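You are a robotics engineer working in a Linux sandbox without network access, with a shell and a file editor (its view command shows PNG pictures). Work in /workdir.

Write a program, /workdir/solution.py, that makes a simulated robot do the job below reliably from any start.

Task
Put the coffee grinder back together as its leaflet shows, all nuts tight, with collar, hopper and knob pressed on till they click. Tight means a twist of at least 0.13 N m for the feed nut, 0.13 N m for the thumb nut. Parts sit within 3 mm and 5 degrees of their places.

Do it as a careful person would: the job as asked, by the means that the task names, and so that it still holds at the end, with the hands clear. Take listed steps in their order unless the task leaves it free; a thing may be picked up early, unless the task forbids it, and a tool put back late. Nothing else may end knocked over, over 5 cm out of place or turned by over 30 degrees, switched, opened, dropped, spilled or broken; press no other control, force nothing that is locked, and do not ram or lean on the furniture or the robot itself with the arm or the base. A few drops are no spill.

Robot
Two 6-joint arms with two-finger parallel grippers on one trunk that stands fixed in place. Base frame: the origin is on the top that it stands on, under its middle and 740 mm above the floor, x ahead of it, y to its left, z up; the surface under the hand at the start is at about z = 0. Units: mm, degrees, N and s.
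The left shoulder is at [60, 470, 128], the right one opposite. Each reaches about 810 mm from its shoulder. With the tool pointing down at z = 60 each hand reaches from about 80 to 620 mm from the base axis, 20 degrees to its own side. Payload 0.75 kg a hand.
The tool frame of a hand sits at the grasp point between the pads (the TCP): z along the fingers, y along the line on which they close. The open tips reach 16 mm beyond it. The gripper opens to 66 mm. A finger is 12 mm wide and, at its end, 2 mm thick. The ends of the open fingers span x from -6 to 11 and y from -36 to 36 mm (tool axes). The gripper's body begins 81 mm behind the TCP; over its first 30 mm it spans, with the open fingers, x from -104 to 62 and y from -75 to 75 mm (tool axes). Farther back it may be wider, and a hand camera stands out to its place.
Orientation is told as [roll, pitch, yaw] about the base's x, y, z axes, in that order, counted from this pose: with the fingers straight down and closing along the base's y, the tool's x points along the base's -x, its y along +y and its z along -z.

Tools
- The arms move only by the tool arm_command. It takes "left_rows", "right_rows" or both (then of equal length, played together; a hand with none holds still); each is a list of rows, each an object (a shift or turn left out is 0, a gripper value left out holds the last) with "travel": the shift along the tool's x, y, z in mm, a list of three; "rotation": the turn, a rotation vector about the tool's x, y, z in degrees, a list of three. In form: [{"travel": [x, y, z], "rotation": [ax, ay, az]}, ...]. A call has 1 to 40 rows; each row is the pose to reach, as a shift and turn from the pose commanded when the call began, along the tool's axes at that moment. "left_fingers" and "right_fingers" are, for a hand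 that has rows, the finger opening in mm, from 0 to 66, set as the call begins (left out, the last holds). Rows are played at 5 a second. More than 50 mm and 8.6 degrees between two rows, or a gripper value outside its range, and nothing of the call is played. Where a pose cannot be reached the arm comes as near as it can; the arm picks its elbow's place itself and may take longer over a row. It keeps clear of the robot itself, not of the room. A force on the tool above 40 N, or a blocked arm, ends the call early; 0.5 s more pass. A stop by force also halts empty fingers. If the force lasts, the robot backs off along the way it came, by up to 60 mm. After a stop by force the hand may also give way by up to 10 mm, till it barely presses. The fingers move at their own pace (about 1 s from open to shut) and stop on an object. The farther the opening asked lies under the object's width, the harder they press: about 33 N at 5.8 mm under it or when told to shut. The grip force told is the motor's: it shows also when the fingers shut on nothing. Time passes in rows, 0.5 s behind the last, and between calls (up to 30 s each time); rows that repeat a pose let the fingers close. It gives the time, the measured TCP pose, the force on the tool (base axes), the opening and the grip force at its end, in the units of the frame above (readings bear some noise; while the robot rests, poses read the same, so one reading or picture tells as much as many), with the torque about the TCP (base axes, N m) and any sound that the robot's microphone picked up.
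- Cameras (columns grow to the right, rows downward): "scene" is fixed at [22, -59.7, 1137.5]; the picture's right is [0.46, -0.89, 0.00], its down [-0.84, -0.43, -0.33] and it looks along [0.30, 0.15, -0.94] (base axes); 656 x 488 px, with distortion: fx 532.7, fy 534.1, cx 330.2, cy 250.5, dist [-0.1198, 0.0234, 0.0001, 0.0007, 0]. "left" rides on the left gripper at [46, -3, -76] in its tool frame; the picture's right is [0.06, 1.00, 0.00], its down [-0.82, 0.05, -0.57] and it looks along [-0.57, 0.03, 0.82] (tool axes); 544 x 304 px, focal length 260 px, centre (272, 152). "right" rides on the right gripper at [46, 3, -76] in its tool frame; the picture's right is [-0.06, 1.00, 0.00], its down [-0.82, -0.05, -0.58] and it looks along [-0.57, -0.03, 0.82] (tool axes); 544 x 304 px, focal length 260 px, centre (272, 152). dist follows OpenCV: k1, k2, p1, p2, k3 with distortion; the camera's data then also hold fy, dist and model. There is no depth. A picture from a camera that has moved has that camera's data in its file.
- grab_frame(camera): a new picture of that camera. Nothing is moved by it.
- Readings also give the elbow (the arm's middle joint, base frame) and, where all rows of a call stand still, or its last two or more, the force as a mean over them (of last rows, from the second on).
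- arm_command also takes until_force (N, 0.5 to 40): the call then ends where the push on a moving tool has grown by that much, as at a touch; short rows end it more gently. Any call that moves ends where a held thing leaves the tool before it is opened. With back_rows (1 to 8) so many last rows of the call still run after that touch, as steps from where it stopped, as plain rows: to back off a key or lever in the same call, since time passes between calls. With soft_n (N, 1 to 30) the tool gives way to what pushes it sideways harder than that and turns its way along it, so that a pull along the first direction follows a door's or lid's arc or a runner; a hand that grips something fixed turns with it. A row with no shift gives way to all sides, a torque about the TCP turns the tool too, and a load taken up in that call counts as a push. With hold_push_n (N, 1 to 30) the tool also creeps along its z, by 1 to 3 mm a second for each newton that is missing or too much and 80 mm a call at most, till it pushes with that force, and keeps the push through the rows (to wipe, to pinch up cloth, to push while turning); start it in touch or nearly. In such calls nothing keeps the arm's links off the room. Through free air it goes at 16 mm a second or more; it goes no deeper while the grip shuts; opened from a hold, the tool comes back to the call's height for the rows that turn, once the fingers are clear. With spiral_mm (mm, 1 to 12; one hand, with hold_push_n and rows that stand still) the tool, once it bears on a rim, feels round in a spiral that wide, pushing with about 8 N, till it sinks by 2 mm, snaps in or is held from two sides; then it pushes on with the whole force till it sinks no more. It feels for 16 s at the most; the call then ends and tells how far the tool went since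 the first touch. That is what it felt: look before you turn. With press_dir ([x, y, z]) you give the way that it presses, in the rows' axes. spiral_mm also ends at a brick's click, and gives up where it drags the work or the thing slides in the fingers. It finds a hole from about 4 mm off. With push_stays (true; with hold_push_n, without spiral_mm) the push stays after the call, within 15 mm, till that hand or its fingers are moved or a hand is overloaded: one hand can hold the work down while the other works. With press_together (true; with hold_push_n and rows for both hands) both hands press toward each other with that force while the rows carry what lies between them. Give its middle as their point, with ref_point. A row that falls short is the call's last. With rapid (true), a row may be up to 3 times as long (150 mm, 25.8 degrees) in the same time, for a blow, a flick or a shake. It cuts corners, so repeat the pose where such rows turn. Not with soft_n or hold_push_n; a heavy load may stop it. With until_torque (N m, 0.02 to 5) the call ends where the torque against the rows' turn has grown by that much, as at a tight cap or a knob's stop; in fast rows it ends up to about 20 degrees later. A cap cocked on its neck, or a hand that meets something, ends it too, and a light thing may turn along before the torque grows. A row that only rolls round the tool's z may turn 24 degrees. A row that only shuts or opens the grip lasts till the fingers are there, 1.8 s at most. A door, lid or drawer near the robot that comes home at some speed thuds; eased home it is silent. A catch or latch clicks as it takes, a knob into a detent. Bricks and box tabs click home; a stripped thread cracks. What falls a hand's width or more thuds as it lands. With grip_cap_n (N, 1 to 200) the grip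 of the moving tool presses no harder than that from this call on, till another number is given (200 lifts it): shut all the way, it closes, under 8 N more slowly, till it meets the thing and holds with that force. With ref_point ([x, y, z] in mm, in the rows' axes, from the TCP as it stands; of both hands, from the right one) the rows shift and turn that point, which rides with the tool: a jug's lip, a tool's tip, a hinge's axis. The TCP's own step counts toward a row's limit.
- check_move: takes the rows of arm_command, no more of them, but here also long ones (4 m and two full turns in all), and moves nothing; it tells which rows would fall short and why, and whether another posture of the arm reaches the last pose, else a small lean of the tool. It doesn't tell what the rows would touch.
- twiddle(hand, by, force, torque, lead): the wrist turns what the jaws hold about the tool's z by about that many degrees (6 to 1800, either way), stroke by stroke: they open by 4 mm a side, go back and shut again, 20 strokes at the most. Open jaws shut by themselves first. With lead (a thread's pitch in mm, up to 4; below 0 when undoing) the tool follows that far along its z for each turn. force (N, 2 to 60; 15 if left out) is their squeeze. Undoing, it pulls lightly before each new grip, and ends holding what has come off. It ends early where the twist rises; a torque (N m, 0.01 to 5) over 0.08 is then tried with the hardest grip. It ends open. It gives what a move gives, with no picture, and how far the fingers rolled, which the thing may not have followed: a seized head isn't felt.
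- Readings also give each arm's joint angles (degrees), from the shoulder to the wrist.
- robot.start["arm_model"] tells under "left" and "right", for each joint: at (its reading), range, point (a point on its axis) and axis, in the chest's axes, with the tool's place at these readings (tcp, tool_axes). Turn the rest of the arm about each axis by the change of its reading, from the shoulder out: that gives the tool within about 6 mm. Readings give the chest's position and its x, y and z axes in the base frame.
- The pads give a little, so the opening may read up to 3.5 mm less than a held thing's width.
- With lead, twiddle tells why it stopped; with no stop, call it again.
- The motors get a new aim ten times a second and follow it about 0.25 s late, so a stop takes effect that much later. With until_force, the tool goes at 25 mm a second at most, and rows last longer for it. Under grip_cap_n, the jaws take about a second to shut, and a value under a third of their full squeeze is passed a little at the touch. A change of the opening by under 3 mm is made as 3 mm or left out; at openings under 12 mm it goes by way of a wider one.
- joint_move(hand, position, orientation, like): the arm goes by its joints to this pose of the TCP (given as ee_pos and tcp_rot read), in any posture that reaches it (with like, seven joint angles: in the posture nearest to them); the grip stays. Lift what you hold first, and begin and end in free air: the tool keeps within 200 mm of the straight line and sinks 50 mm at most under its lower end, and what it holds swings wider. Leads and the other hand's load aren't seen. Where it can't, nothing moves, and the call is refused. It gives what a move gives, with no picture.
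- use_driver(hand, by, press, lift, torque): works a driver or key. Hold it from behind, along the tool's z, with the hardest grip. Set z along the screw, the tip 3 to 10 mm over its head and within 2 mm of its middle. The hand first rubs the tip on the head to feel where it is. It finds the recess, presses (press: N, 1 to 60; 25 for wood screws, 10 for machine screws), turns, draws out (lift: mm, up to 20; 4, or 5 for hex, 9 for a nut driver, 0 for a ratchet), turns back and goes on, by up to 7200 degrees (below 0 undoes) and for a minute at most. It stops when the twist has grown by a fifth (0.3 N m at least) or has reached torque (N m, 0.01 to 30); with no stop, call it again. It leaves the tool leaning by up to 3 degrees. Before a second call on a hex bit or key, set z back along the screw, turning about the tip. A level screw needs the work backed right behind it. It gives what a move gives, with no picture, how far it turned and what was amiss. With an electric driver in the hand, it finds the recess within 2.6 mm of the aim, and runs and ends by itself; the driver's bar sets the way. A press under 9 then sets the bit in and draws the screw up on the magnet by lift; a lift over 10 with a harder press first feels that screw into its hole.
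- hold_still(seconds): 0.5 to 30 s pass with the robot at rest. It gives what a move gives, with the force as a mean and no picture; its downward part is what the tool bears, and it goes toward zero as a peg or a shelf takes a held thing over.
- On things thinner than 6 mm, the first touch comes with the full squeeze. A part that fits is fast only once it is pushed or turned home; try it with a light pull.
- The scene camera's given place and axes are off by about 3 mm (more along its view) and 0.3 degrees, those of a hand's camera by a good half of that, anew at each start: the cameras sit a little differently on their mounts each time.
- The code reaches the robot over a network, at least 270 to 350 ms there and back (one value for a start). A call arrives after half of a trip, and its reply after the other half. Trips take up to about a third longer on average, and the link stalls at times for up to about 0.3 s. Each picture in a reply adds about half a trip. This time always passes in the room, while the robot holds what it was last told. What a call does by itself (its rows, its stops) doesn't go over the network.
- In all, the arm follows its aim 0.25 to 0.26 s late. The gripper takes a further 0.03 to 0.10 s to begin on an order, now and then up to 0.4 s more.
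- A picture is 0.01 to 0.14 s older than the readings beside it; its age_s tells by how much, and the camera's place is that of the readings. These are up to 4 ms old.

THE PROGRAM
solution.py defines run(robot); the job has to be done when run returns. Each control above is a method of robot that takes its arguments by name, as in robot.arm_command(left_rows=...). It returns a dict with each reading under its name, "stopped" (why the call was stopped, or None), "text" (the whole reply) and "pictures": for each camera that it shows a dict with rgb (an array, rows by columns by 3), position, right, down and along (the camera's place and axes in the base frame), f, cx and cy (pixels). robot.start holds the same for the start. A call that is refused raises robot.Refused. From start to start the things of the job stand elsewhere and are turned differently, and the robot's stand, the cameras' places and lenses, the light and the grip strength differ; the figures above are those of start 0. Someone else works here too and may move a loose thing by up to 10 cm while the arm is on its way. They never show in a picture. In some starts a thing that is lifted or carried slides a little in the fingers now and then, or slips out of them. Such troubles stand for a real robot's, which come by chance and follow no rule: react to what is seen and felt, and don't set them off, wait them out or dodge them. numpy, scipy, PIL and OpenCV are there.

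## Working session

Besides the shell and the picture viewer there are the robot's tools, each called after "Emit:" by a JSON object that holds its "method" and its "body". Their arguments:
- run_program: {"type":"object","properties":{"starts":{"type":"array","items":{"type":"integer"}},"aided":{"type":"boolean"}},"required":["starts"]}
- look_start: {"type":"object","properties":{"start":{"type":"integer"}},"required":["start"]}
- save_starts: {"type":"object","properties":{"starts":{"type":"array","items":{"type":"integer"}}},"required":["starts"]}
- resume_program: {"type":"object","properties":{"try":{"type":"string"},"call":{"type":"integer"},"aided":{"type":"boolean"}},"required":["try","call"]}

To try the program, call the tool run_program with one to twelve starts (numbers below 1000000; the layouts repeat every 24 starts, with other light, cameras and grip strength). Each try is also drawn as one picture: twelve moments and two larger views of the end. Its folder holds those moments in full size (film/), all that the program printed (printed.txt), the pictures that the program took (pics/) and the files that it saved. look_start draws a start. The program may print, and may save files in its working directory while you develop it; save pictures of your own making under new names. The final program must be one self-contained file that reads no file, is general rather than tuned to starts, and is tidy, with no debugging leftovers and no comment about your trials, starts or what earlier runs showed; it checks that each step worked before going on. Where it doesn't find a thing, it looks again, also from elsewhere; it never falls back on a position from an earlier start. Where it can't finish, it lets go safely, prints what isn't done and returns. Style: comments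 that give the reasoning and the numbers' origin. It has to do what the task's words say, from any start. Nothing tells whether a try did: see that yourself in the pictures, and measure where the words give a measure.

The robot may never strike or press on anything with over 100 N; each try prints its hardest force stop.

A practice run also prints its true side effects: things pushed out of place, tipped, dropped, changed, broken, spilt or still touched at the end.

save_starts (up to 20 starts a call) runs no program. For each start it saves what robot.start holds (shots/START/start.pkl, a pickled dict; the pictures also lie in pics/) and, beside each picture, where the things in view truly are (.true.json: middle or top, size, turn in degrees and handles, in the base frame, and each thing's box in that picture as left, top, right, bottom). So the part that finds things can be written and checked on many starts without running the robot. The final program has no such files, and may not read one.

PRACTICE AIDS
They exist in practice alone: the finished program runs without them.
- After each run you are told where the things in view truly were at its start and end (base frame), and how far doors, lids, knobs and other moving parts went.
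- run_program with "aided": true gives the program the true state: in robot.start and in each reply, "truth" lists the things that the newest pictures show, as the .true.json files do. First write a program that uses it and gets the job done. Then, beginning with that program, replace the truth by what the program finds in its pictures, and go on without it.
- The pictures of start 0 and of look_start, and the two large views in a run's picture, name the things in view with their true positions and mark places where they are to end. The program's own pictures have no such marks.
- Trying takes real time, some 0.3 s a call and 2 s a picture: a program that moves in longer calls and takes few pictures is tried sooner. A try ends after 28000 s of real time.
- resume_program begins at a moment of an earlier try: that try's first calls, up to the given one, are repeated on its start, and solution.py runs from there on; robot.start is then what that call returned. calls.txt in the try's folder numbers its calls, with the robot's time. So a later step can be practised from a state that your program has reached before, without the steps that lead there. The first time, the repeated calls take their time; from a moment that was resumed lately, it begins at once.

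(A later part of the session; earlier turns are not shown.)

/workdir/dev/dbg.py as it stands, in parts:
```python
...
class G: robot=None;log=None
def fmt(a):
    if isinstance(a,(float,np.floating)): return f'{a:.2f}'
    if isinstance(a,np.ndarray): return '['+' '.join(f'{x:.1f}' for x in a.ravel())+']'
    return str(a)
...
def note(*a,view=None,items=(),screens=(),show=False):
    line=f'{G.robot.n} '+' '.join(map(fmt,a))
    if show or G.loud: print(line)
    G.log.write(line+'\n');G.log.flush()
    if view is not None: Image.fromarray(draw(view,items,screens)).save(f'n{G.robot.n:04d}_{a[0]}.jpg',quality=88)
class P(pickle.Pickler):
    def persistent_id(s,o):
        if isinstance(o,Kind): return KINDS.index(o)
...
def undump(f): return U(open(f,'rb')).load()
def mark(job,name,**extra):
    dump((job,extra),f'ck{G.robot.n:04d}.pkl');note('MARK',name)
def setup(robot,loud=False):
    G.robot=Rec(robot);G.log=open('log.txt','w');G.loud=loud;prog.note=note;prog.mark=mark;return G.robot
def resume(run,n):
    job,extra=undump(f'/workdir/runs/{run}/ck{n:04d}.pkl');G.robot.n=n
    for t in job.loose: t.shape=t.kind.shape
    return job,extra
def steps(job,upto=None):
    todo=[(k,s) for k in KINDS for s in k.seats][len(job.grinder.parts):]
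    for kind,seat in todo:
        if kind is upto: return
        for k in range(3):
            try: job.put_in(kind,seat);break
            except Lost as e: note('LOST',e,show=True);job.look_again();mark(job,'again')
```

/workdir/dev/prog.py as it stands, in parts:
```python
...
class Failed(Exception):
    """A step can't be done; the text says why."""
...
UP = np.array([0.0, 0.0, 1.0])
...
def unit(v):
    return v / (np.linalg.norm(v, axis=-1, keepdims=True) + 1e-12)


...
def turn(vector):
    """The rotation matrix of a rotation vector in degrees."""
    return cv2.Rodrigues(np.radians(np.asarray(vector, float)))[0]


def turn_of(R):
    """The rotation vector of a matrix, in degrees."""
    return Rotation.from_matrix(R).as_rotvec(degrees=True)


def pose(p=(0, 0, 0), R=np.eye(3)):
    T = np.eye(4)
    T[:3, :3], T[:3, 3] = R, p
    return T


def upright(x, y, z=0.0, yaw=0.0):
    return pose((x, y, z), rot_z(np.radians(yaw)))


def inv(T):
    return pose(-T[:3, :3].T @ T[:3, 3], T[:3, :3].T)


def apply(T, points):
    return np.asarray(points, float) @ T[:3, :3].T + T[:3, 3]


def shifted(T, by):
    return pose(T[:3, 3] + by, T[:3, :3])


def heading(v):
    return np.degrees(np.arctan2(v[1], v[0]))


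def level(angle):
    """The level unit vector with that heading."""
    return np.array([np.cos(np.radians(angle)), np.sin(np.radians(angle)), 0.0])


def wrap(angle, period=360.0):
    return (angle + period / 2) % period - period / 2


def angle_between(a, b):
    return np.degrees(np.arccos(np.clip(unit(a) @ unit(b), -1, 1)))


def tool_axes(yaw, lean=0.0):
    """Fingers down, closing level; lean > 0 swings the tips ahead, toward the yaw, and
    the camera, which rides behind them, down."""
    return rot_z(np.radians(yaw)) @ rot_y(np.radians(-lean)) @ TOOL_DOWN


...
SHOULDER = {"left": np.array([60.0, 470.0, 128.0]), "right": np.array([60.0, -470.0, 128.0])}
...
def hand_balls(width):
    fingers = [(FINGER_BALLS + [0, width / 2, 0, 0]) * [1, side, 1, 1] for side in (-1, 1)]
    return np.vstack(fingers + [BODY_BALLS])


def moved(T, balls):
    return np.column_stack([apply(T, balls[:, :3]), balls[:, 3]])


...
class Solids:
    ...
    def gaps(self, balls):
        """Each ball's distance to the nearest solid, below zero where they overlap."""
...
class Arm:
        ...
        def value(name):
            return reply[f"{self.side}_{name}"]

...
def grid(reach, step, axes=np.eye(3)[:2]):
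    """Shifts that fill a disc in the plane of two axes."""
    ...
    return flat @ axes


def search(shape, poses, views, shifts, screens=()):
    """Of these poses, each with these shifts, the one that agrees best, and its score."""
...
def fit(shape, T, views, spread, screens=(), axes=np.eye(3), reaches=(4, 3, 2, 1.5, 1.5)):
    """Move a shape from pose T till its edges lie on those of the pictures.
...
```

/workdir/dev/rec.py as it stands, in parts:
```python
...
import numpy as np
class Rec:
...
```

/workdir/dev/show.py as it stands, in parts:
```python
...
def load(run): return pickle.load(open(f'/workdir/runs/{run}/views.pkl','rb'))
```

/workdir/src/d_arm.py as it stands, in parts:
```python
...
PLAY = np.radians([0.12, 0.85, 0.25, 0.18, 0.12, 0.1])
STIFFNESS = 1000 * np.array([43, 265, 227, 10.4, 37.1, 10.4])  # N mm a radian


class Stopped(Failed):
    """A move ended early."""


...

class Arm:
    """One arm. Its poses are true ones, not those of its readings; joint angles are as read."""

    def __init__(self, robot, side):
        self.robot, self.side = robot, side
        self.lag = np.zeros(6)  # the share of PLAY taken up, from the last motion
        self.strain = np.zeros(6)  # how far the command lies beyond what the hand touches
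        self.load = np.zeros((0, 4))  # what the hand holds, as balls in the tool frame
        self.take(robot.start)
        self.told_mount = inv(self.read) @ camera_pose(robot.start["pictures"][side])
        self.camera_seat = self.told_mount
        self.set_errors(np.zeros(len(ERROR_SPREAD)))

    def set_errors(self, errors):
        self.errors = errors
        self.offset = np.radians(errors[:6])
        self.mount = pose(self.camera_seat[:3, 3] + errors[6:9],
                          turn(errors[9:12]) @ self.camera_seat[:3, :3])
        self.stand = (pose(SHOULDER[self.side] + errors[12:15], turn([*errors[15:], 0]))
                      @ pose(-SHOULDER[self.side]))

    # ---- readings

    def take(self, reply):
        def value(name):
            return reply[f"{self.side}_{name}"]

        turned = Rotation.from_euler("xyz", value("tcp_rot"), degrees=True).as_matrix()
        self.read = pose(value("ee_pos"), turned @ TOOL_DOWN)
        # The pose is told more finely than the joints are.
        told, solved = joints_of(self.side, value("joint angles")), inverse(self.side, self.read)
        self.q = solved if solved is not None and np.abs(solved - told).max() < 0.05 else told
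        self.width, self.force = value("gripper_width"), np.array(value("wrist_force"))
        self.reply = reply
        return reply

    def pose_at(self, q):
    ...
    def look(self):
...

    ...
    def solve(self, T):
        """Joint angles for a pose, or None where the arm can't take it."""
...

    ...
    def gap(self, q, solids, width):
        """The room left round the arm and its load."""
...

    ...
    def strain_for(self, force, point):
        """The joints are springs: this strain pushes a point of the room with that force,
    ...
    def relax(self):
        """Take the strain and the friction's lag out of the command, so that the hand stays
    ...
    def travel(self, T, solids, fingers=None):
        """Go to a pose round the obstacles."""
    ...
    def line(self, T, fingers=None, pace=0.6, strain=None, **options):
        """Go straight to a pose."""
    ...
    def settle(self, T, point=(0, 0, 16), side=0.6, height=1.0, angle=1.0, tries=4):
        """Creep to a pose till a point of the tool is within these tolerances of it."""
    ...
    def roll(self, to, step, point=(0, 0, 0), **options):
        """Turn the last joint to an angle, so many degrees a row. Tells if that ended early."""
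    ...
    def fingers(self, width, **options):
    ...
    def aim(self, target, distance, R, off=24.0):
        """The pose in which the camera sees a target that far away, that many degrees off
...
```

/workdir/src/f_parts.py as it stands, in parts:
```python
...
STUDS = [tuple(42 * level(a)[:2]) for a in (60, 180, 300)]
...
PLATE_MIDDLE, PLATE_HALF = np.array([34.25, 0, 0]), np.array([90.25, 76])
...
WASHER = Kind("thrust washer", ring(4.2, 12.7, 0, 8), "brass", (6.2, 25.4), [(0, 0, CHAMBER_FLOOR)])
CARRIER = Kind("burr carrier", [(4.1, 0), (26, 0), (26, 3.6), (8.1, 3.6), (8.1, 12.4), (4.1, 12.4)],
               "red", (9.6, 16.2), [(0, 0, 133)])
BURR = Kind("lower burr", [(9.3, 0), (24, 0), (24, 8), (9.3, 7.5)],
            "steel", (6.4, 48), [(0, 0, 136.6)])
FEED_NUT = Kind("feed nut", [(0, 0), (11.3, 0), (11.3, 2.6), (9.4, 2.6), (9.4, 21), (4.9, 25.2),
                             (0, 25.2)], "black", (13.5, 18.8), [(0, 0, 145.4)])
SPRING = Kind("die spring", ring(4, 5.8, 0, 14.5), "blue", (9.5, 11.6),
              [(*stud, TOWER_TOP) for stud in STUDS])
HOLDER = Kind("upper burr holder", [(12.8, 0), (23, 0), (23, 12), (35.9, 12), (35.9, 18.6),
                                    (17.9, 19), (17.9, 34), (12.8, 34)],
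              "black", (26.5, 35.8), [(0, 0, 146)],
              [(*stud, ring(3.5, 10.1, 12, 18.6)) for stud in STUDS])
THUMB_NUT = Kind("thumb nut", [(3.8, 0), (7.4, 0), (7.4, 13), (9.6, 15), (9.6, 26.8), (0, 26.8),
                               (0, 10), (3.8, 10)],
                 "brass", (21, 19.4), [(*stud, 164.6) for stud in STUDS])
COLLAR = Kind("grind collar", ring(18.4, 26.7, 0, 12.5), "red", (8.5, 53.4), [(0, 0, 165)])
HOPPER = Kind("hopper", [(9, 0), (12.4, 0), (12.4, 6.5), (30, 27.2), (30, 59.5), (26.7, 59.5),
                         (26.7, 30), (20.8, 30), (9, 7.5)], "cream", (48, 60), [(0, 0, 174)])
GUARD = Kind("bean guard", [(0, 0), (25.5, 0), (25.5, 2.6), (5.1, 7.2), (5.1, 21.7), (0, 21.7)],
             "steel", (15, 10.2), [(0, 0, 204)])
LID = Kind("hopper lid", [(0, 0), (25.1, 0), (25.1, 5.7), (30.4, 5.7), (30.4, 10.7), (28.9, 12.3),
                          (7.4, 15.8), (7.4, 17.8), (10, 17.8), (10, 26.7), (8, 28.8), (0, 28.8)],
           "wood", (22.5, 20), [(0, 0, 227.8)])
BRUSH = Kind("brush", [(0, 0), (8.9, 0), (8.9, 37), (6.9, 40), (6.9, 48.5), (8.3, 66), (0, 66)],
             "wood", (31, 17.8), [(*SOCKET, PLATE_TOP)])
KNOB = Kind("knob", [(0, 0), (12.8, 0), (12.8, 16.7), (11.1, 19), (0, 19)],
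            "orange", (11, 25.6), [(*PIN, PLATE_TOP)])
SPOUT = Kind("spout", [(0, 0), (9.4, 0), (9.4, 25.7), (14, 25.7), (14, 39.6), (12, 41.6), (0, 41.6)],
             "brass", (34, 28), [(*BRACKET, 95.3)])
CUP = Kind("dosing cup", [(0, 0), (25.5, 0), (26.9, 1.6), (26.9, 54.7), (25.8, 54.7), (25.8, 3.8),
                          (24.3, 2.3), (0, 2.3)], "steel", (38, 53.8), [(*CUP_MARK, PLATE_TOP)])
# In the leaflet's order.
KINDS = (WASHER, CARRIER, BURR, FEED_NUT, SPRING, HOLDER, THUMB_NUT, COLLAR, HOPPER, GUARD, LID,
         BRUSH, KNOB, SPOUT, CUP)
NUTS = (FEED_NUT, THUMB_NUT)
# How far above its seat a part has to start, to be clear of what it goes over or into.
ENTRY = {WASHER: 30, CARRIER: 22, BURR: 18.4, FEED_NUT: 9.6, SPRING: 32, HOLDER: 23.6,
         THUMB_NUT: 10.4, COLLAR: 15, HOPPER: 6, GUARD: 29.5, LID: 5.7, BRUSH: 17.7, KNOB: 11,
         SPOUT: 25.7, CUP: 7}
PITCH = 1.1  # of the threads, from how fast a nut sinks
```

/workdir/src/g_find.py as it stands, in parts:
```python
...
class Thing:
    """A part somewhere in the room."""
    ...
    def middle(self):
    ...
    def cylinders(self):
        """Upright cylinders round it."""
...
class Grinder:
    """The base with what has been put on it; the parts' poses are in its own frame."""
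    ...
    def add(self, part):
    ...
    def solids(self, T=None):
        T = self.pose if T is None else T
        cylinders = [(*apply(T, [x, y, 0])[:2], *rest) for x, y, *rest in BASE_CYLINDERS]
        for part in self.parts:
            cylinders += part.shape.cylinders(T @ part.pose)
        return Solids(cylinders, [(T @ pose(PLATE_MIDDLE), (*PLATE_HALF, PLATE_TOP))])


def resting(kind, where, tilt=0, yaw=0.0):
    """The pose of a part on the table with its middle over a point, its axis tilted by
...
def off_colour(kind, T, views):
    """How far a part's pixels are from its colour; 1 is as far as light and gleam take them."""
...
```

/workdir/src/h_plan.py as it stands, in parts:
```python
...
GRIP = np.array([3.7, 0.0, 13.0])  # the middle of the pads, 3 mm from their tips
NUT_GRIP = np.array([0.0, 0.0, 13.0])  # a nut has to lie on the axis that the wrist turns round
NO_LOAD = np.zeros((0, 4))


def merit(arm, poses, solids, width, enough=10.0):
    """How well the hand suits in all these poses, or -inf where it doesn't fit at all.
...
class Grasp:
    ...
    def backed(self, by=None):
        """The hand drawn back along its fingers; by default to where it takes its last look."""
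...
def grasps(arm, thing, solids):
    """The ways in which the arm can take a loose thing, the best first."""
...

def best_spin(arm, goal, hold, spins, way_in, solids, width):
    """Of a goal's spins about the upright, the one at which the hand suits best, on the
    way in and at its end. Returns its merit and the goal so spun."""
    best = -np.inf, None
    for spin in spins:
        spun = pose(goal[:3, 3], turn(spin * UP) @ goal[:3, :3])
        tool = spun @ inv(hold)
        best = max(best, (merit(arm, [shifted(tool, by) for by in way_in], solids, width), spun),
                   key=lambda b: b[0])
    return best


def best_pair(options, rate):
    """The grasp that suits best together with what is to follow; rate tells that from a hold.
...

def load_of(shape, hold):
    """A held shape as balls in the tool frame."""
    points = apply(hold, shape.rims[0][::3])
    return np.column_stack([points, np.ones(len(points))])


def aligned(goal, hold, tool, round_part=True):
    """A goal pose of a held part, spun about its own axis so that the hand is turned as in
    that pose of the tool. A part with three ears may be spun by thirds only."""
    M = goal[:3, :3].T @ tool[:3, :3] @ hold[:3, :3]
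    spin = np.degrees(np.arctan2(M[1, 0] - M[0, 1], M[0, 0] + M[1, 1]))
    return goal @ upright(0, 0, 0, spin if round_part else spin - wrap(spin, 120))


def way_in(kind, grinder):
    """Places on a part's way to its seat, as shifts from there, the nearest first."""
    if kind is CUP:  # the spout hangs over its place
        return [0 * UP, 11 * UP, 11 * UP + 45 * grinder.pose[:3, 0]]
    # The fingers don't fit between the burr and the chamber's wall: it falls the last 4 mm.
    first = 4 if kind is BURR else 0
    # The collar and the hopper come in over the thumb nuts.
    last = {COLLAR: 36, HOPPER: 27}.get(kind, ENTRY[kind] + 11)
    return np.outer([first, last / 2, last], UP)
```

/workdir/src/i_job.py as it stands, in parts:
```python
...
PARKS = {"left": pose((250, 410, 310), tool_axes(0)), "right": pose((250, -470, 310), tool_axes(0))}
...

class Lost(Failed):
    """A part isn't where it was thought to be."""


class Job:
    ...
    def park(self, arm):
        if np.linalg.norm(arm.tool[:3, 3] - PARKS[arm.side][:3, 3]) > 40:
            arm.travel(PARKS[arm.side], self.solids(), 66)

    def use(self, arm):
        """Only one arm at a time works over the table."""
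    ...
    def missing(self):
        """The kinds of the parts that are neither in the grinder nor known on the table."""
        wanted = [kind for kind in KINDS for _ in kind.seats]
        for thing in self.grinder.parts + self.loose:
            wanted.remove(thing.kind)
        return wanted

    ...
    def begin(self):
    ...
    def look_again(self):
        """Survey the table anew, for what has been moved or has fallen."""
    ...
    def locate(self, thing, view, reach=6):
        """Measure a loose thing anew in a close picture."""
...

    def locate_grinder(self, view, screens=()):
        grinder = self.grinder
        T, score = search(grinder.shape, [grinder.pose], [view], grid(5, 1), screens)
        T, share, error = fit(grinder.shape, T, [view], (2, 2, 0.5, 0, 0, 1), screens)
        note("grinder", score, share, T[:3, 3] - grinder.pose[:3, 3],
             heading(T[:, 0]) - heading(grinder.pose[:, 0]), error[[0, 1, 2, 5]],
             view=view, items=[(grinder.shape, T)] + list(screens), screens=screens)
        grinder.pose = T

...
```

```bash
cd /workdir; python - <<'E'
p='src/i_job.py';s=open(p).read()
head=s[:s.index('    def locate_grinder(')]
head=head.replace('''            arm.travel(PARKS[arm.side], self.solids(), 66)''','''            arm.travel(PARKS[arm.side], self.solids(), 66)''')
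tail='''    def locate_grinder(self, views, screens=(), reach=5, yaws=(0,)):
        grinder = self.grinder
        T, score = search(grinder.shape, [grinder.pose @ upright(0, 0, 0, yaw) for yaw in yaws],
                          views, grid(reach, reach / 5), screens)
        T, share, error = fit(grinder.shape, T, views, (2, 2, 0.5, 0, 0, 1), screens)
        note("grinder", score, share, T[:3, 3] - grinder.pose[:3, 3],
             wrap(heading(T[:, 0]) - heading(grinder.pose[:, 0])), error[[0, 1, 2, 5]],
             view=views[0], items=[(grinder.shape, T)] + list(screens), screens=screens)
        if score < 0.25:
            raise Lost("the grinder is not where it was")
        grinder.pose = T

    def views_of(self, point, count):
        """Pictures of a place from the left hand, from several sides."""
        arm, solids, views = self.left, self.solids(), []
        self.use(arm)
        outward = heading(point - SHOULDER["left"])
        for turned, lean in ((0, 0), (50, 0), (-50, 0), (25, 15), (-25, 15), (0, 30)):
            T = arm.aim(point, 230, tool_axes(outward + turned, lean))
            q = arm.solve(T)
            if len(views) < count and q is not None and arm.gap(q, solids, 66) > 15:
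                arm.travel(T, solids, 66)
                views.append(arm.look())
        if not views:
            raise Lost("the hand can't get a look at the grinder")
        return views

    def measure_hold(self, arm, view):
        """Where a part sits in the hand. The pads keep it in their middle plane, but it may
        slide along them and swing about the line between them."""
        kind, hold, axes = arm.held.kind, arm.hold, view.tool[:3, :3]
        pivot = apply(view.tool, GRIP)
        start = view.tool @ hold
        poses = [pose(pivot, turn(k * axes[:, 1])) @ shifted(start, -pivot) for k in (0, -4, 4)]
        T, score = search(kind.shape, poses, [view], np.outer(np.arange(-3, 3.1, 0.5), axes[:, 0]))
        T, share, error = fit(kind.shape, T, [view], (2, 0.5, 1, 1, 3, 1.5), axes=axes)
        arm.carry(arm.held, inv(view.tool) @ T)
        note("hold", kind.name, score, share, arm.hold[:3, 3] - hold[:3, 3],
             turn_of(arm.hold[:3, :3] @ hold[:3, :3].T), error, arm.width, view=view, items=[(kind.shape, T)])

    # ---- taking and setting down

    def take(self, arm, grasp):
        """Pick a loose thing up."""
        thing = grasp.thing
        self.use(arm)
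        arm.travel(grasp.backed(), self.solids(), grasp.opening)
        self.locate(thing, arm.look())
        arm.line(grasp.backed(12))
        arm.settle(grasp.backed(12), GRIP, 1.5, 3.0, 2.0, 2)
        arm.line(grasp.tool, pace=0.3)
        arm.settle(grasp.tool, GRIP, 1.0, 0.9, 2.0, 3)
        arm.fingers(0)
        note("shut", arm.width, grasp.width, inv(grasp.tool)[:3] @ arm.tool[:, 3])
        if not -4 < arm.width - grasp.width < 2.5:
            self.let_go(arm, grasp.opening, grasp.backed()[:3, 3] - arm.tool[:3, 3])
            raise Lost(f"the fingers did not close on the {thing.kind.name}")
        hold = inv(arm.tool) @ thing.pose
        hold[1, 3] -= apply(hold, [0, 0, grasp.height])[1]
        self.loose.remove(thing)
        arm.carry(thing, hold)
        arm.line(shifted(arm.tool, 30 * UP), pace=0.4)
        self.measure_hold(arm, arm.look())

    def lower(self, arm, tool, beyond=5.0):
        """Lower the hand toward a pose till it is there or rests on something. Its command
        leads by 10 mm at most, which makes some 8 N. Returns the height that is left."""
        left, resting_for = (arm.tool - tool)[2, 3], 0
        while resting_for < 2 and left > 0.3 - beyond:
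            arm.line(shifted(tool, max(left - 10, -beyond) * UP), pace=0.3, strain=0)
            before, left = left, (arm.tool - tool)[2, 3]
            note("lower", (arm.tool - tool)[:3, 3], arm.force)
            resting_for = resting_for + 1 if before - left < 0.7 else 0
            if resting_for and left < 1.5:
                break
        return left

    def let_go(self, arm, opening, way_out):
        arm.relax()
        arm.fingers(opening)
        arm.carry(None)
        arm.line(shifted(arm.tool, way_out), pace=0.4)

    def spots(self, arm, thing, solids):
        """Bare places that both this arm and the left one reach well, the best first."""
        points = np.array([(x, y, 15, 0) for x in range(90, 480, 10) for y in range(-150, 560, 10)])
        room = solids.gaps(points) - thing.shape.radius
        own, left = (np.linalg.norm(points[:, :2] - SHOULDER[side][:2], axis=1)
                     for side in (arm.side, "left"))
        good = (np.minimum(room, 70) - 0.25 * np.maximum(own - 470, 0) - 0.4 * np.maximum(left - 470, 0)
                - 0.5 * np.maximum(260 - left, 0)
                - 0.03 * np.linalg.norm(points[:, :2] - thing.middle[:2], axis=1))
        found = []
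        for k in np.argsort(-good):
            if room[k] > 20 and left[k] < 545 and all(
                    np.linalg.norm(points[k, :2] - other) > 45 for other, _ in found):
                found.append((points[k, :2], 0.1 * (good[k] - 70)))
                if len(found) == 5:
                    break
        return found

    def set_down(self, arm, goal):
        """Put what the hand holds on the table."""
        thing = arm.held
        arm.travel(shifted(goal @ inv(arm.hold), 25 * UP), self.solids())
        self.measure_hold(arm, arm.look())
        tool = aligned(goal, arm.hold, arm.tool) @ inv(arm.hold)
        arm.line(shifted(tool, 6 * UP), pace=0.4)
        arm.settle(shifted(tool, 6 * UP), GRIP, 2.0, 3.0, 1.5, 2)
        self.lower(arm, tool, 2.5)
        thing.pose = shifted(goal, (arm.tool - tool)[:3, 3] * [1, 1, 0])
        self.let_go(arm, min(66, arm.width + 11), -45 * arm.tool[:3, 2])
        self.loose.append(thing)

    def stage(self, thing, keep_clear=Solids()):
        """Stand a thing where the left hand can take it straight from above. Where no hand can
        stand it up at once, it is laid where that will be easy."""
        solids = self.solids(thing)
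        for tilt in (0, 90) if thing.tilt > 20 else (0,):
            plans = []
            for arm in self.arms:
                spots = self.spots(arm, thing, solids + keep_clear)
                plans.append((*best_pair(grasps(arm, thing, solids), lambda hold, width: best_rest(
                    arm, thing.kind, hold, width, spots, tilt, solids)), arm))
            good, grasp, goal, arm = max(plans, key=lambda p: p[0])
            if grasp:
                note("stage", thing.kind.name, arm.side, good, grasp.yaw, grasp.lean, grasp.width, goal[:3, 3], tilt)
                self.take(arm, grasp)
                return self.set_down(arm, goal)
        raise Failed(f"no hand can bring the {thing.kind.name} nearer")

    def free_hands(self):
        """After a mishap: get clear of things, and set down what is still held."""
        for arm in self.arms:
            if arm.held and arm.width > 3:
                arm.line(shifted(arm.tool, 35 * UP), pace=0.4)
                solids = self.solids()
                spots = self.spots(arm, arm.held, solids)
                for tilt in arm.held.kind.rests:
                    goal = best_rest(arm, arm.held.kind, arm.hold, arm.width, spots, tilt, solids)[1]
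                    if goal is not None:
                        self.set_down(arm, goal)
                        break
                else:
                    raise Failed(f"there is no room to set the {arm.held.kind.name} down")
            elif arm.gap(arm.q, self.solids(), arm.width) < 15:
                self.let_go(arm, min(66, arm.width + 6), -30 * arm.tool[:3, 2])
            arm.carry(None)

    # ---- making room for the nuts

    def plan_slide(self):
        """The best way to push the base toward the left shoulder: the hand's first pose, the
        shift, the room that this takes and the things that stand in it."""
        arm, grinder, plans = self.right, self.grinder, []
        fixed = self.room + grinder.solids()
        for angle, swung in itertools.product(range(70, 151, 10), (0, -15, -30)):
            way = level(angle)
            length = next((s for s in range(0, 200, 5) if farthest_stud(
                shifted(grinder.pose, s * way)) < EASY_REACH - 15), None)
            if length is None:
                continue
            # The tips push 35 mm over the table, too low to tip the base; the hand leans till
            # its body clears the tower.
            R = tool_axes(angle + swung, 55)
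            tool = pose(grinder.pose[:3, 3] - 58 * way + 35 * UP - R @ GRIP, R)
            stops = [s * way for s in np.linspace(0, length, 5)]
            good = merit(arm, [shifted(tool, -10 * way), shifted(tool, 40 * UP - 10 * way)], fixed, 30, 5)
            good = min(good, merit(arm, [shifted(tool, stops[-1])], self.room, 30, 5))
            if good == -np.inf:
                continue
            balls = np.vstack([moved(shifted(tool, by), hand_balls(30)) for by in [-15 * way] + stops])
            low = balls[balls[:, 2] - balls[:, 3] < 90]
            swept = Solids([(x, y, r, z - r - 10, 200) for x, y, z, r in low],
                           [(shifted(grinder.pose @ pose(PLATE_MIDDLE), by), (*PLATE_HALF + 5, 200))
                            for by in stops])
            blocking = [thing for thing in self.loose
                        if swept.gaps(moved(thing.pose, load_of(thing.shape, np.eye(4)))).min() < 8]
            plans.append((good - 6 * len(blocking) - 0.05 * length + 0.05 * swung,
                          tool, stops[-1], swept, blocking))
        if not plans:
            raise Failed("the base can't be pushed into the left hand's reach")
        return max(plans, key=lambda p: p[0])[1:]

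    def slide_base(self):
        """A nut is turned with the hand upright, which shortens its reach. Where the studs are
        too far for that, the right hand pushes the base nearer."""
        while farthest_stud(self.grinder.pose) > EASY_REACH:
            tool, shift, swept, blocking = self.plan_slide()
            note("slide", shift, heading(tool[:3, 2]), [t.kind.name for t in blocking])
            if blocking:
                self.stage(blocking[0], swept)
                continue
            arm, way = self.right, unit(shift)
            self.use(arm)
            arm.travel(shifted(tool, 40 * UP - 10 * way), self.solids(), 30)
            arm.line(shifted(tool, -5 * way), pace=0.4)
            mark(self, "push", tool=tool, shift=shift)
            gone, length = 0.0, np.linalg.norm(shift)
            for _ in range(40):
                # Each call adds what the soft joints fell short by, till the base gives way.
                arm.line(shifted(tool, (gone + 12) * way), pace=0.3, strain=arm.strain)
                gone = (apply(arm.tool, GRIP) - apply(tool, GRIP)) @ way
                note("push", gone, apply(arm.tool, GRIP) - apply(tool, GRIP) - gone * way,
                     turn_of(arm.tool[:3, :3] @ tool[:3, :3].T), arm.force, np.degrees(arm.strain))
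                if gone > length or np.linalg.norm(arm.force) > 34:
                    break
            self.grinder.pose = shifted(self.grinder.pose, apply(arm.tool, GRIP) * [1, 1, 0]
                                        + 55 * way - self.grinder.pose[:3, 3])
            arm.line(shifted(arm.tool, -12 * way), pace=0.3)
            arm.line(shifted(arm.tool, 50 * UP - 10 * way), pace=0.4)
            self.locate_grinder(self.views_of(apply(self.grinder.pose, [20, 0, 70]), 3),
                                reach=15, yaws=range(-30, 31, 3))
            if gone < 15:
                raise Failed("the base does not slide")

    # ---- the leaflet's steps

    def fetch(self, kind, seat):
        """Take a part of that kind in the left hand, in a way that suits its seat. Returns the
        hand's pose at the seat."""
        arm, goal = self.left, self.grinder.pose @ seat
        for _ in range(4):
            things = [thing for thing in self.loose if thing.kind is kind]
            if not things:
                raise Lost(f"no {kind.name} is to be seen")
            plans = [(-np.inf, None, None)]
            for thing in (thing for thing in things if thing.tilt < 20):
                solids = self.solids(thing)
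                options = [g for g in grasps(arm, thing, solids) if not (kind in NUTS and g.lean)]
                plans.append(best_pair(options, lambda hold, width: best_spin(
                    arm, goal, hold, range(0, 360, 10 if kind.round else 120),
                    functools.partial(way_in, kind, self.grinder), solids, min(66, width + 4))))
            good, grasp, spun = max(plans, key=lambda p: p[0])
            if grasp:
                note("fetch", kind.name, good, grasp.yaw, grasp.lean, grasp.merit,
                     heading(spun[:, 0]) - heading(goal[:, 0]))
                tool = spun @ inv(grasp.hold)
                self.take(arm, grasp)
                return tool
            self.stage(min(things, key=lambda t: (t.tilt > 20, np.linalg.norm(t.middle - SHOULDER["left"]))))
        raise Failed(f"the {kind.name} can't be taken so that it can be put in")

    def sight(self, seat, tool):
        """Measure the held part and the grinder in one picture, so that what the arm is off by
        cancels. Returns the hand's pose that seats the part."""
        arm = self.left
        view, kind = arm.look(), arm.held.kind
        self.measure_hold(arm, view)
        self.locate_grinder([view], [(kind.shape, view.tool @ arm.hold)])
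        return aligned(self.grinder.pose @ seat, arm.hold, tool, kind.round) @ inv(arm.hold)

    def insert(self, kind, seat, tool):
        """Lower the held part into its place; where it lands on a rim, try again a little aside.
        Returns how high over its seat it rests."""
        arm = self.left
        arm.travel(way_in(kind, self.grinder, tool)[0], self.solids())
        for aside in ASIDE:
            tool = shifted(self.sight(seat, tool), aside)
            over = shifted(tool, (kind.entry + 4) * UP)
            arm.line(over, pace=0.4)
            arm.settle(over, arm.hold[:3, 3], 0.6, 2.5, 1.0)
            note("over", (arm.tool - tool)[:3, 3], turn_of(arm.tool[:3, :3] @ tool[:3, :3].T))
            if kind is BURR:
                left = kind.rest + self.lower(arm, shifted(tool, kind.rest * UP), 0)
            else:
                left = self.lower(arm, tool)
            note("rests", kind.name, left, arm.heard)
            if left < kind.rest + 2.2:
                return left
            arm.line(shifted(over, 3 * UP), pace=0.4)
        raise Failed(f"the {kind.name} does not go into its place")

    def press(self, kind, seat):
        """Push the held part straight down, harder and harder, till it clicks."""
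        arm, point = self.left, (self.grinder.pose @ seat)[:3, 3]
        tool = arm.tool
        for force in (12, 17, 22, 26, 30, 34):
            if "click" in arm.heard:
                return
            arm.line(shifted(tool, (arm.tool - tool)[2, 3] * UP), strain=arm.strain_for(-force * UP, point))
            note("press", force, (arm.tool - tool)[:3, 3], turn_of(arm.tool[:3, :3] @ tool[:3, :3].T), arm.force, arm.heard)
        if "click" not in arm.heard:
            note("NO CLICK", show=True)

    def screw(self, kind, seat, height):
        """Run down the nut that the hand holds on its thread, that high over its seat, and
        tighten it."""
        arm, nut = self.left, (self.grinder.pose @ seat)[:3, 3]

        def grip_anew(at, point):
            arm.relax()
            arm.fingers(kind.grip_width + 9)
            arm.carry(None)
            arm.roll(at, 22)
            R = tool_axes(heading(-arm.tool[:3, 0]))
            T = pose(nut + (max(height, 0) + kind.grip_height) * UP - R @ point, R)
            arm.settle(T, point, 0.8, 1.5, 1.5)
            arm.fingers(0)
            note("grip", inv(T)[:3] @ arm.tool[:, 3], arm.width)

        arm.line(arm.tool, strain=arm.strain_for(-3 * UP, nut))
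        for _ in range(16):
            before = np.degrees(arm.q[5])
            seated = arm.roll(160, 16, until_torque=0.14)
            height -= PITCH * (np.degrees(arm.q[5]) - before) / 360
            note("stroke", np.degrees(arm.q[5]) - before, height, seated, arm.reply["left_torque"][2], arm.heard)
            if seated:
                # Off their middle the pads squeeze the nut out before the twist is reached.
                grip_anew(-50, GRIP)
                tight = arm.roll(50, 3, GRIP, until_torque=0.18)
                note("tighten", np.degrees(arm.q[5]) + 50, tight, arm.reply["left_torque"][2], arm.heard)
                if tight:
                    return
            grip_anew(-160, NUT_GRIP)
        raise Failed(f"the {kind.name} does not get tight")

    def inspect(self, kind, seat, view):
        """Where a part is seen to be, in the grinder's frame, and how sure that is."""
        grinder = self.grinder
        self.locate_grinder([view], [(kind.shape, grinder.pose @ seat)])
        T, score = search(kind.shape, [grinder.pose @ shifted(seat, z * UP) for z in (0, 2, 4, 7, 10)],
                          [view], grid(2, 0.5), [grinder.screen])
        T, share, error = fit(kind.shape, T, [view], (1, 1, 2, 2, 2, 1), [grinder.screen])
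        colour = off_colour(kind, T, [view])
        T = inv(grinder.pose) @ T
        note("inspect", kind.name, score, share, colour, T[:3, 3] - seat[:3, 3], angle_between(T[:3, 2], UP),
             error, view=view, items=[(kind.shape, grinder.pose @ T)], screens=[grinder.screen])
        return T, share

    def put_in(self, kind, seat):
        arm = self.left
        tool = self.fetch(kind, seat)
        mark(self, "fetched", tool=tool)
        arm.heard = ""
        left = self.insert(kind, seat, tool)
        mark(self, "touch", left=left)
        if kind in NUTS:
            self.screw(kind, seat, left)
        elif kind in PRESSED:
            self.press(kind, seat)
        self.let_go(arm, min(66, kind.grip_width + 4), way_out(kind, arm.tool))
        arm.fingers(66)
        self.inspect(kind, seat, arm.look())
        self.grinder.add(Thing(kind, seat))
        mark(self, "seated")

    def persist(self, step, *arguments):
        """Do a step; after a mishap, look round and begin it anew."""
        for tries_left in range(4, -1, -1):
            try:
                return step(*arguments)
            except (Lost, Stopped) as mishap:
                note("MISHAP", mishap, show=True)
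                if not tries_left:
                    raise
            self.free_hands()
            self.look_again()
            mark(self, "again")

    def assemble(self):
        self.persist(self.slide_base)
        for kind, seat in STEPS[len(self.grinder.parts):]:
            self.persist(self.put_in, kind, seat)

    def withdraw(self):
        self.free_hands()
        for arm in self.arms:
            self.park(arm)


def run(robot):
    job = Job(robot)
    try:
        job.begin()
        mark(job, "begun")
        job.assemble()
        print("The grinder is put together.")
    except (Failed, robot.Refused) as trouble:
        done = len(job.grinder.parts) if job.grinder else 0
        print(f"Stopped: {trouble}. Not put in:", ", ".join(kind.name for kind, _ in STEPS[done:]))
    try:
        job.withdraw()
    except (Failed, robot.Refused) as trouble:
        print(f"The hands are not clear: {trouble}.")
'''
head=head.replace('''class Lost(Failed):''','''# With the hand upright over a stud, the elbow is nearly straight at 525 mm from the shoulder.
EASY_REACH = 512
# Where a part is aimed, try after try: the holes have a millimetre or so of play.
ASIDE = [0 * UP] * 2 + [1.4 * level(a) for a in (0, 120, 240)] + [
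    2.4 * level(a) for a in (60, 180, 300, 0, 120, 240)]


def farthest_stud(base):
    return np.linalg.norm(apply(base, [(*stud, 0) for stud in STUDS])[:, :2]
                          - SHOULDER["left"][:2], axis=1).max()


class Lost(Failed):''')
head=head.replace('wanted = [kind for kind in KINDS for _ in kind.seats]','wanted = [kind for kind, _ in STEPS]')
open(p,'w').write(head+tail)

p='src/h_plan.py';s=open(p).read()
s=s.replace('NO_LOAD = np.zeros((0, 4))\n','')
s=s.replace('''def best_spin(arm, goal, hold, spins, way_in, solids, width):
    """Of a goal's spins about the upright, the one at which the hand suits best, on the
    way in and at its end. Returns its merit and the goal so spun."""
    best = -np.inf, None
    for spin in spins:
        spun = pose(goal[:3, 3], turn(spin * UP) @ goal[:3, :3])
        tool = spun @ inv(hold)
        best = max(best, (merit(arm, [shifted(tool, by) for by in way_in], solids, width), spun),
                   key=lambda b: b[0])
    return best
''','''def best_spin(arm, goal, hold, spins, way, solids, width):
    """Of a goal's spins about the upright, the one at which the hand suits best all along its
    way; way tells that from its pose at the goal. Returns the merit and the goal so spun."""
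    best = -np.inf, None
    for spin in spins:
        spun = pose(goal[:3, 3], turn(spin * UP) @ goal[:3, :3])
        best = max(best, (merit(arm, way(spun @ inv(hold)), solids, width), spun), key=lambda b: b[0])
    return best


def best_rest(arm, kind, hold, width, spots, tilt, solids):
    """The merit and the pose of the best way to set a held part down on one of these spots,
    tilted by that much toward the left shoulder or away from it."""
    best = -np.inf, None
    for spot, bonus in spots:
        goal = resting(kind, spot, tilt, heading(spot - SHOULDER["left"][:2]))
        spins = (-20, 0, 20, 160, 180, 200) if tilt % 180 else range(0, 360, 20)
        good, goal = best_spin(arm, goal, hold, spins, lambda T: [T, shifted(T, 30 * UP)],
                               solids, min(66, width + 10))
        best = max(best, (good + bonus, goal), key=lambda b: b[0])
    return best
''')
a=s.index('def load_of');b=s.index('def aligned')
s=s[:a]+s[b:]
s=s[:s.index('def way_in')]+'''def way_out(kind, tool):
    """The shift that takes the opened hand clear of a part in its seat."""
    return -45 * tool[:3, 2] if kind in (SPOUT, CUP) else 45 * UP


def way_in(kind, grinder, tool):
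    """The hand's poses on a part's way to its seat, and on its own way out."""
    if kind is CUP:  # the spout hangs over its place
        shifts = [11 * UP + 45 * grinder.pose[:3, 0], 11 * UP, 0 * UP]
    else:
        # The collar and the hopper come in over the thumb nuts.
        first = {COLLAR: 36, HOPPER: 27}.get(kind, kind.entry + 11)
        shifts = np.outer([first, first / 2, kind.rest if kind is BURR else 0], UP)
    if kind in (SPOUT, CUP):
        shifts = [*shifts, way_out(kind, tool)]
    return [shifted(tool, by) for by in shifts]
'''
open(p,'w').write(s)

p='src/d_arm.py';s=open(p).read()
s=s.replace('''class Stopped(Failed):''','''NO_LOAD = np.zeros((0, 4))


class Stopped(Failed):''').replace('''# N mm a radian


NO_LOAD''','''# N mm a radian
NO_LOAD''')
s=s.replace('''class Arm:''','''def load_of(shape, hold):
    """A held shape as balls in the tool frame."""
    points = apply(hold, shape.rims[0][::3])
    return np.column_stack([points, np.ones(len(points))])


class Arm:''')
s=s.replace('''        self.load = np.zeros((0, 4))  # what the hand holds, as balls in the tool frame
''','''        self.heard = ""
        self.carry(None)
''')
s=s.replace('''    # ---- readings
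''','''    def carry(self, thing, hold=None):
        """Keep in mind what the hand holds, and its pose in the tool frame."""
        self.held, self.hold = thing, hold
        self.load = load_of(thing.shape, hold) if thing else NO_LOAD

    # ---- readings
''')
s=s.replace('''        self.reply = reply
''','''        self.reply = reply
        self.heard += " ".join(line for line in reply["text"].splitlines() if "sound" in line or "click" in line)
''')
open(p,'w').write(s)

p='src/f_parts.py';s=open(p).read()
s=s[:s.index('# In the leaflet')]+'''# In the leaflet's order.
KINDS = (WASHER, CARRIER, BURR, FEED_NUT, SPRING, HOLDER, THUMB_NUT, COLLAR, HOPPER, GUARD, LID,
         BRUSH, KNOB, SPOUT, CUP)
STEPS = [(kind, seat) for kind in KINDS for seat in kind.seats]
NUTS, PRESSED = (FEED_NUT, THUMB_NUT), (COLLAR, HOPPER, KNOB)
# How far above its seat a part has to start, to be clear of what it goes over or into.
ENTRY = {WASHER: 30, CARRIER: 22, BURR: 18.4, FEED_NUT: 9.6, SPRING: 32, HOLDER: 23.6,
         THUMB_NUT: 10.4, COLLAR: 15, HOPPER: 6, GUARD: 29.5, LID: 5.7, BRUSH: 17.7, KNOB: 11,
         SPOUT: 25.7, CUP: 7}
# The fingers don't fit between the burr and the chamber's wall: it falls the last 4 mm.
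REST = {BURR: 4, FEED_NUT: 6.7, THUMB_NUT: 7.5, COLLAR: 8, HOPPER: 5, KNOB: 7, GUARD: 5, LID: 3, BRUSH: 5, SPOUT: 3}
for _kind in KINDS:
    _kind.entry, _kind.rest = ENTRY[_kind], REST.get(_kind, 0)
PITCH = 1.1  # of the threads, from how fast a nut sinks
'''
s=s.replace('[(0, 0, 146)]','[(0, 0, 147)]').replace('164.6)','165.6)').replace('[(0, 0, 165)]','[(0, 0, 166)]').replace('[(0, 0, 174)]','[(0, 0, 175)]').replace('[(0, 0, 204)]','[(0, 0, 205)]').replace('227.8','228.8')
open(p,'w').write(s)

p='src/g_find.py';s=open(p).read()
s=s.replace('''            cylinders += part.shape.cylinders(T @ part.pose)
''','''            if part.kind is HOPPER:  # the fingers go into it, so its wall is a ring of posts
                x, y, z = apply(T, part.pose[:3, 3])
                cylinders += [(x, y, 28, z + 15, z + 30)] + [
                    (*(x, y) + 28.4 * level(a)[:2], 2, z + 27, z + 59.5) for a in range(0, 360, 8)]
            else:
                cylinders += part.shape.cylinders(T @ part.pose)
''')
open(p,'w').write(s)

p='dev/dbg.py';s=open(p).read()
s=s[:s.index('def resume')]+'''def resume(run,n):
    job,extra=undump(f'/workdir/runs/{run}/ck{n:04d}.pkl')
    if G.robot: G.robot.n=n
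    for t in job.loose: t.shape=t.kind.shape
    for a in job.arms:
        if not hasattr(a,'held'): a.carry(None);a.heard=''
    g=Grinder(job.grinder.pose)
    for k,s in STEPS[:len(job.grinder.parts)]: g.add(Thing(k,s))
    job.grinder=g
    return job,extra
def go(job):
    try: job.assemble();print('DONE')
    except Failed as e: note('FAILED',e,show=True)
    job.withdraw()
'''
s=s.replace('''    line=f'{G.robot.n} '+' '.join(map(fmt,a))
''','''    line=f'{G.robot.n} '+' '.join(map(fmt,a))
    if items and a[0] in ('hold','inspect','locate') and G.robot.truth:
        sh,T=items[0];m=apply(T,[0,0,sh.height/2])
        o=min(G.robot.truth,key=lambda o:np.linalg.norm(o['centre']-m)+50*(a[1].split()[-1] not in o['name']))
        line+=f" TRUE {fmt(o['centre']-m)} tilt {o.get('tilt')}"
''')
open(p,'w').write(s)
p='dev/rec.py';s=open(p).read()
s=s.replace("s.n=0;","s.n=0;s.truth=None;").replace("s.n+=1\n","s.n+=1\n            if r.get('truth'): s.truth=r['truth']\n")
open(p,'w').write(s)
E
python dev/build.py; cd dev; cat > t_plan.py <<'E'
from dbg import *
import glob
class R: n=0;truth=None
G.robot=R();G.log=open('/dev/null','w');G.loud=True;prog.note=note
job,_=resume('028_start0',392)
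loose=job.loose
for s in map(int,sys.argv[1:]):
    d=json.load(open(glob.glob(f'/workdir/shots/{s}/pics/*scene*.true.json')[0]))
    d=d if isinstance(d,list) else d.get('things',d)
    o=[o for o in d if 'base' in o['name']][0]
    yaw=o['yaw']-90;t=np.array(o['centre'],float)-33*level(yaw)
    job.grinder=Grinder(upright(*t[:2],0,yaw));job.loose=[];t0=time.time();out=[s,int(farthest_stud(job.grinder.pose))]
    if farthest_stud(job.grinder.pose)>EASY_REACH:
        tool,shift,sw,bl=job.plan_slide();job.grinder.pose=shifted(job.grinder.pose,shift);out+=[shift[:2].round(),int(heading(tool[:3,2])),round(time.time()-t0,1)]
    for kind,seat in STEPS:
        th=Thing(kind,resting(kind,(330,400)));arm=job.left;solids=job.solids();goal=job.grinder.pose@seat
        opts=[g for g in grasps(arm,th,job.room) if not (kind in NUTS and g.lean)]
        good,g,sp=best_pair(opts,lambda hold,width:best_spin(arm,goal,hold,range(0,360,10 if kind.round else 120),functools.partial(way_in,kind,job.grinder),solids,min(66,width+4)))
        out.append(f'{kind.name.split()[-1][:4]}:'+(f'{good-g.merit:.0f}/{g.lean}' if g else 'XXXX'))
        job.grinder.add(Thing(kind,seat))
    print(*out,round(time.time()-t0),flush=True)
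E
(OMP_NUM_THREADS=1 python t_plan.py 0 1 2 5 6 &  OMP_NUM_THREADS=1 python t_plan.py 7 9 12 18 8; wait)
```

```text
7 498 wash:2/0 carr:6/0 burr:1/0 nut:8/0 spri:5/0 spri:5/0 spri:5/0 hold:10/0 nut:10/0 nut:10/0 nut:10/0 coll:2/-12 hopp:10/0 guar:5/0 lid:9/0 brus:-4/36 knob:6/-12 spou:3/-12 cup:9/36 10
0 502 wash:2/0 carr:6/0 burr:1/0 nut:8/0 spri:5/0 spri:5/0 spri:5/0 hold:10/0 nut:10/0 nut:10/0 nut:10/0 coll:2/-12 hopp:10/0 guar:5/0 lid:9/0 brus:4/-12 knob:6/-12 spou:3/-12 cup:8/-36 11
9 585 [-45.  78.] 119 0.1 wash:2/0 carr:6/0 burr:1/0 nut:8/0 spri:5/0 spri:5/0 spri:5/0 hold:10/0 nut:10/0 nut:10/0 nut:10/0 coll:2/-12 hopp:10/0 guar:5/0 lid:10/0 brus:5/-12 knob:6/-12 spou:3/-12 cup:8/-36 10
1 583 [-45.  78.] 119 0.1 wash:2/0 carr:6/0 burr:1/0 nut:8/0 spri:5/0 spri:5/0 spri:5/0 hold:10/0 nut:10/0 nut:10/0 nut:10/0 coll:2/-12 hopp:10/0 guar:5/0 lid:10/12 brus:8/12 knob:6/-12 spou:3/-12 cup:9/-36 10
2 553 [-22.  61.] 95 0.0 wash:2/0 carr:6/0 burr:1/0 nut:8/0 spri:5/0 spri:5/0 spri:5/0 hold:10/0 nut:10/0 nut:10/0 nut:10/0 coll:2/-12 hopp:10/0 guar:5/0 lid:9/0 brus:8/12 knob:6/-12 spou:3/-12 cup:9/-36 11
12 470 wash:2/0 carr:6/0 burr:1/0 nut:8/0 spri:5/0 spri:5/0 spri:5/0 hold:10/0 nut:10/0 nut:10/0 nut:10/0 coll:2/-12 hopp:10/0 guar:5/0 lid:10/0 brus:8/12 knob:6/-12 spou:3/-12 cup:9/-36 12
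5 454 wash:2/0 carr:6/0 burr:1/0 nut:8/0 spri:5/0 spri:5/0 spri:5/0 hold:10/0 nut:10/0 nut:10/0 nut:10/0 coll:2/-12 hopp:10/0 guar:5/0 lid:10/0 brus:8/-12 knob:2/-24 spou:3/-12 cup:2/-24 11
18 485 wash:2/0 carr:6/0 burr:1/0 nut:8/0 spri:5/0 spri:5/0 spri:5/0 hold:10/0 nut:10/0 nut:10/0 nut:10/0 coll:2/-12 hopp:10/0 guar:5/0 lid:10/0 brus:8/-12 knob:-5/-36 spou:3/-12 cup:1/-12 11
6 600 [-39. 108.] 110 0.1 wash:2/0 carr:6/0 burr:1/0 nut:8/0 spri:5/0 spri:5/0 spri:5/0 hold:10/0 nut:10/0 nut:10/0 nut:10/0 coll:2/-12 hopp:10/0 guar:5/0 lid:9/0 brus:8/12 knob:6/-12 spou:3/-12 cup:9/-36 11
8 464 wash:2/0 carr:6/0 burr:1/0 nut:8/0 spri:5/0 spri:5/0 spri:5/0 hold:10/0 nut:10/0 nut:10/0 nut:10/0 coll:2/-12 hopp:10/0 guar:5/0 lid:10/0 brus:8/-12 knob:6/-12 spou:3/-12 cup:8/-36 11
```

```bash
cd /workdir; python -m pyflakes dev/prog.py 2>&1 | head; cat > solution.py <<'E'
import sys; sys.path.insert(0,'/workdir/dev')
from dbg import *
def run(robot):
    prog.run(setup(robot))
E
cat > dev/names.py <<'E'
import ast,builtins,sys
t=ast.parse(open(sys.argv[1]).read())
defined=set(dir(builtins))|{'note','mark'};used=set();attrs=set();uattrs=set()
for n in ast.walk(t):
    if isinstance(n,(ast.FunctionDef,ast.ClassDef)): defined.add(n.name);attrs.add(n.name)
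    elif isinstance(n,ast.arg): defined.add(n.arg)
    elif isinstance(n,ast.alias): defined.add(n.asname or n.name)
    elif isinstance(n,ast.ExceptHandler) and n.name: defined.add(n.name)
    elif isinstance(n,ast.Name): (defined if isinstance(n.ctx,ast.Store) else used).add(n.id)
    elif isinstance(n,ast.Attribute):
        if isinstance(n.ctx,ast.Store): attrs.add(n.attr)
        elif isinstance(n.value,ast.Name) and n.value.id in('self','arm','job','kind','thing','grasp','view','grinder'): uattrs.add(n.attr)
allattr={n.attr for n in ast.walk(t) if isinstance(n,ast.Attribute) and isinstance(n.ctx,ast.Load)}
print('undefined',used-defined,uattrs-attrs)
top={x.id for n in t.body if isinstance(n,ast.Assign) for y in n.targets for x in ast.walk(y) if isinstance(x,ast.Name)}|{n.name for n in ast.walk(t) if isinstance(n,(ast.FunctionDef,ast.ClassDef))}
print('unused',top-used-allattr-{'__init__','__add__','run'})
E
python dev/names.py dev/prog.py
```

```text
python3.13: No module named pyflakes
undefined set() {'CELL'}
unused set()
```

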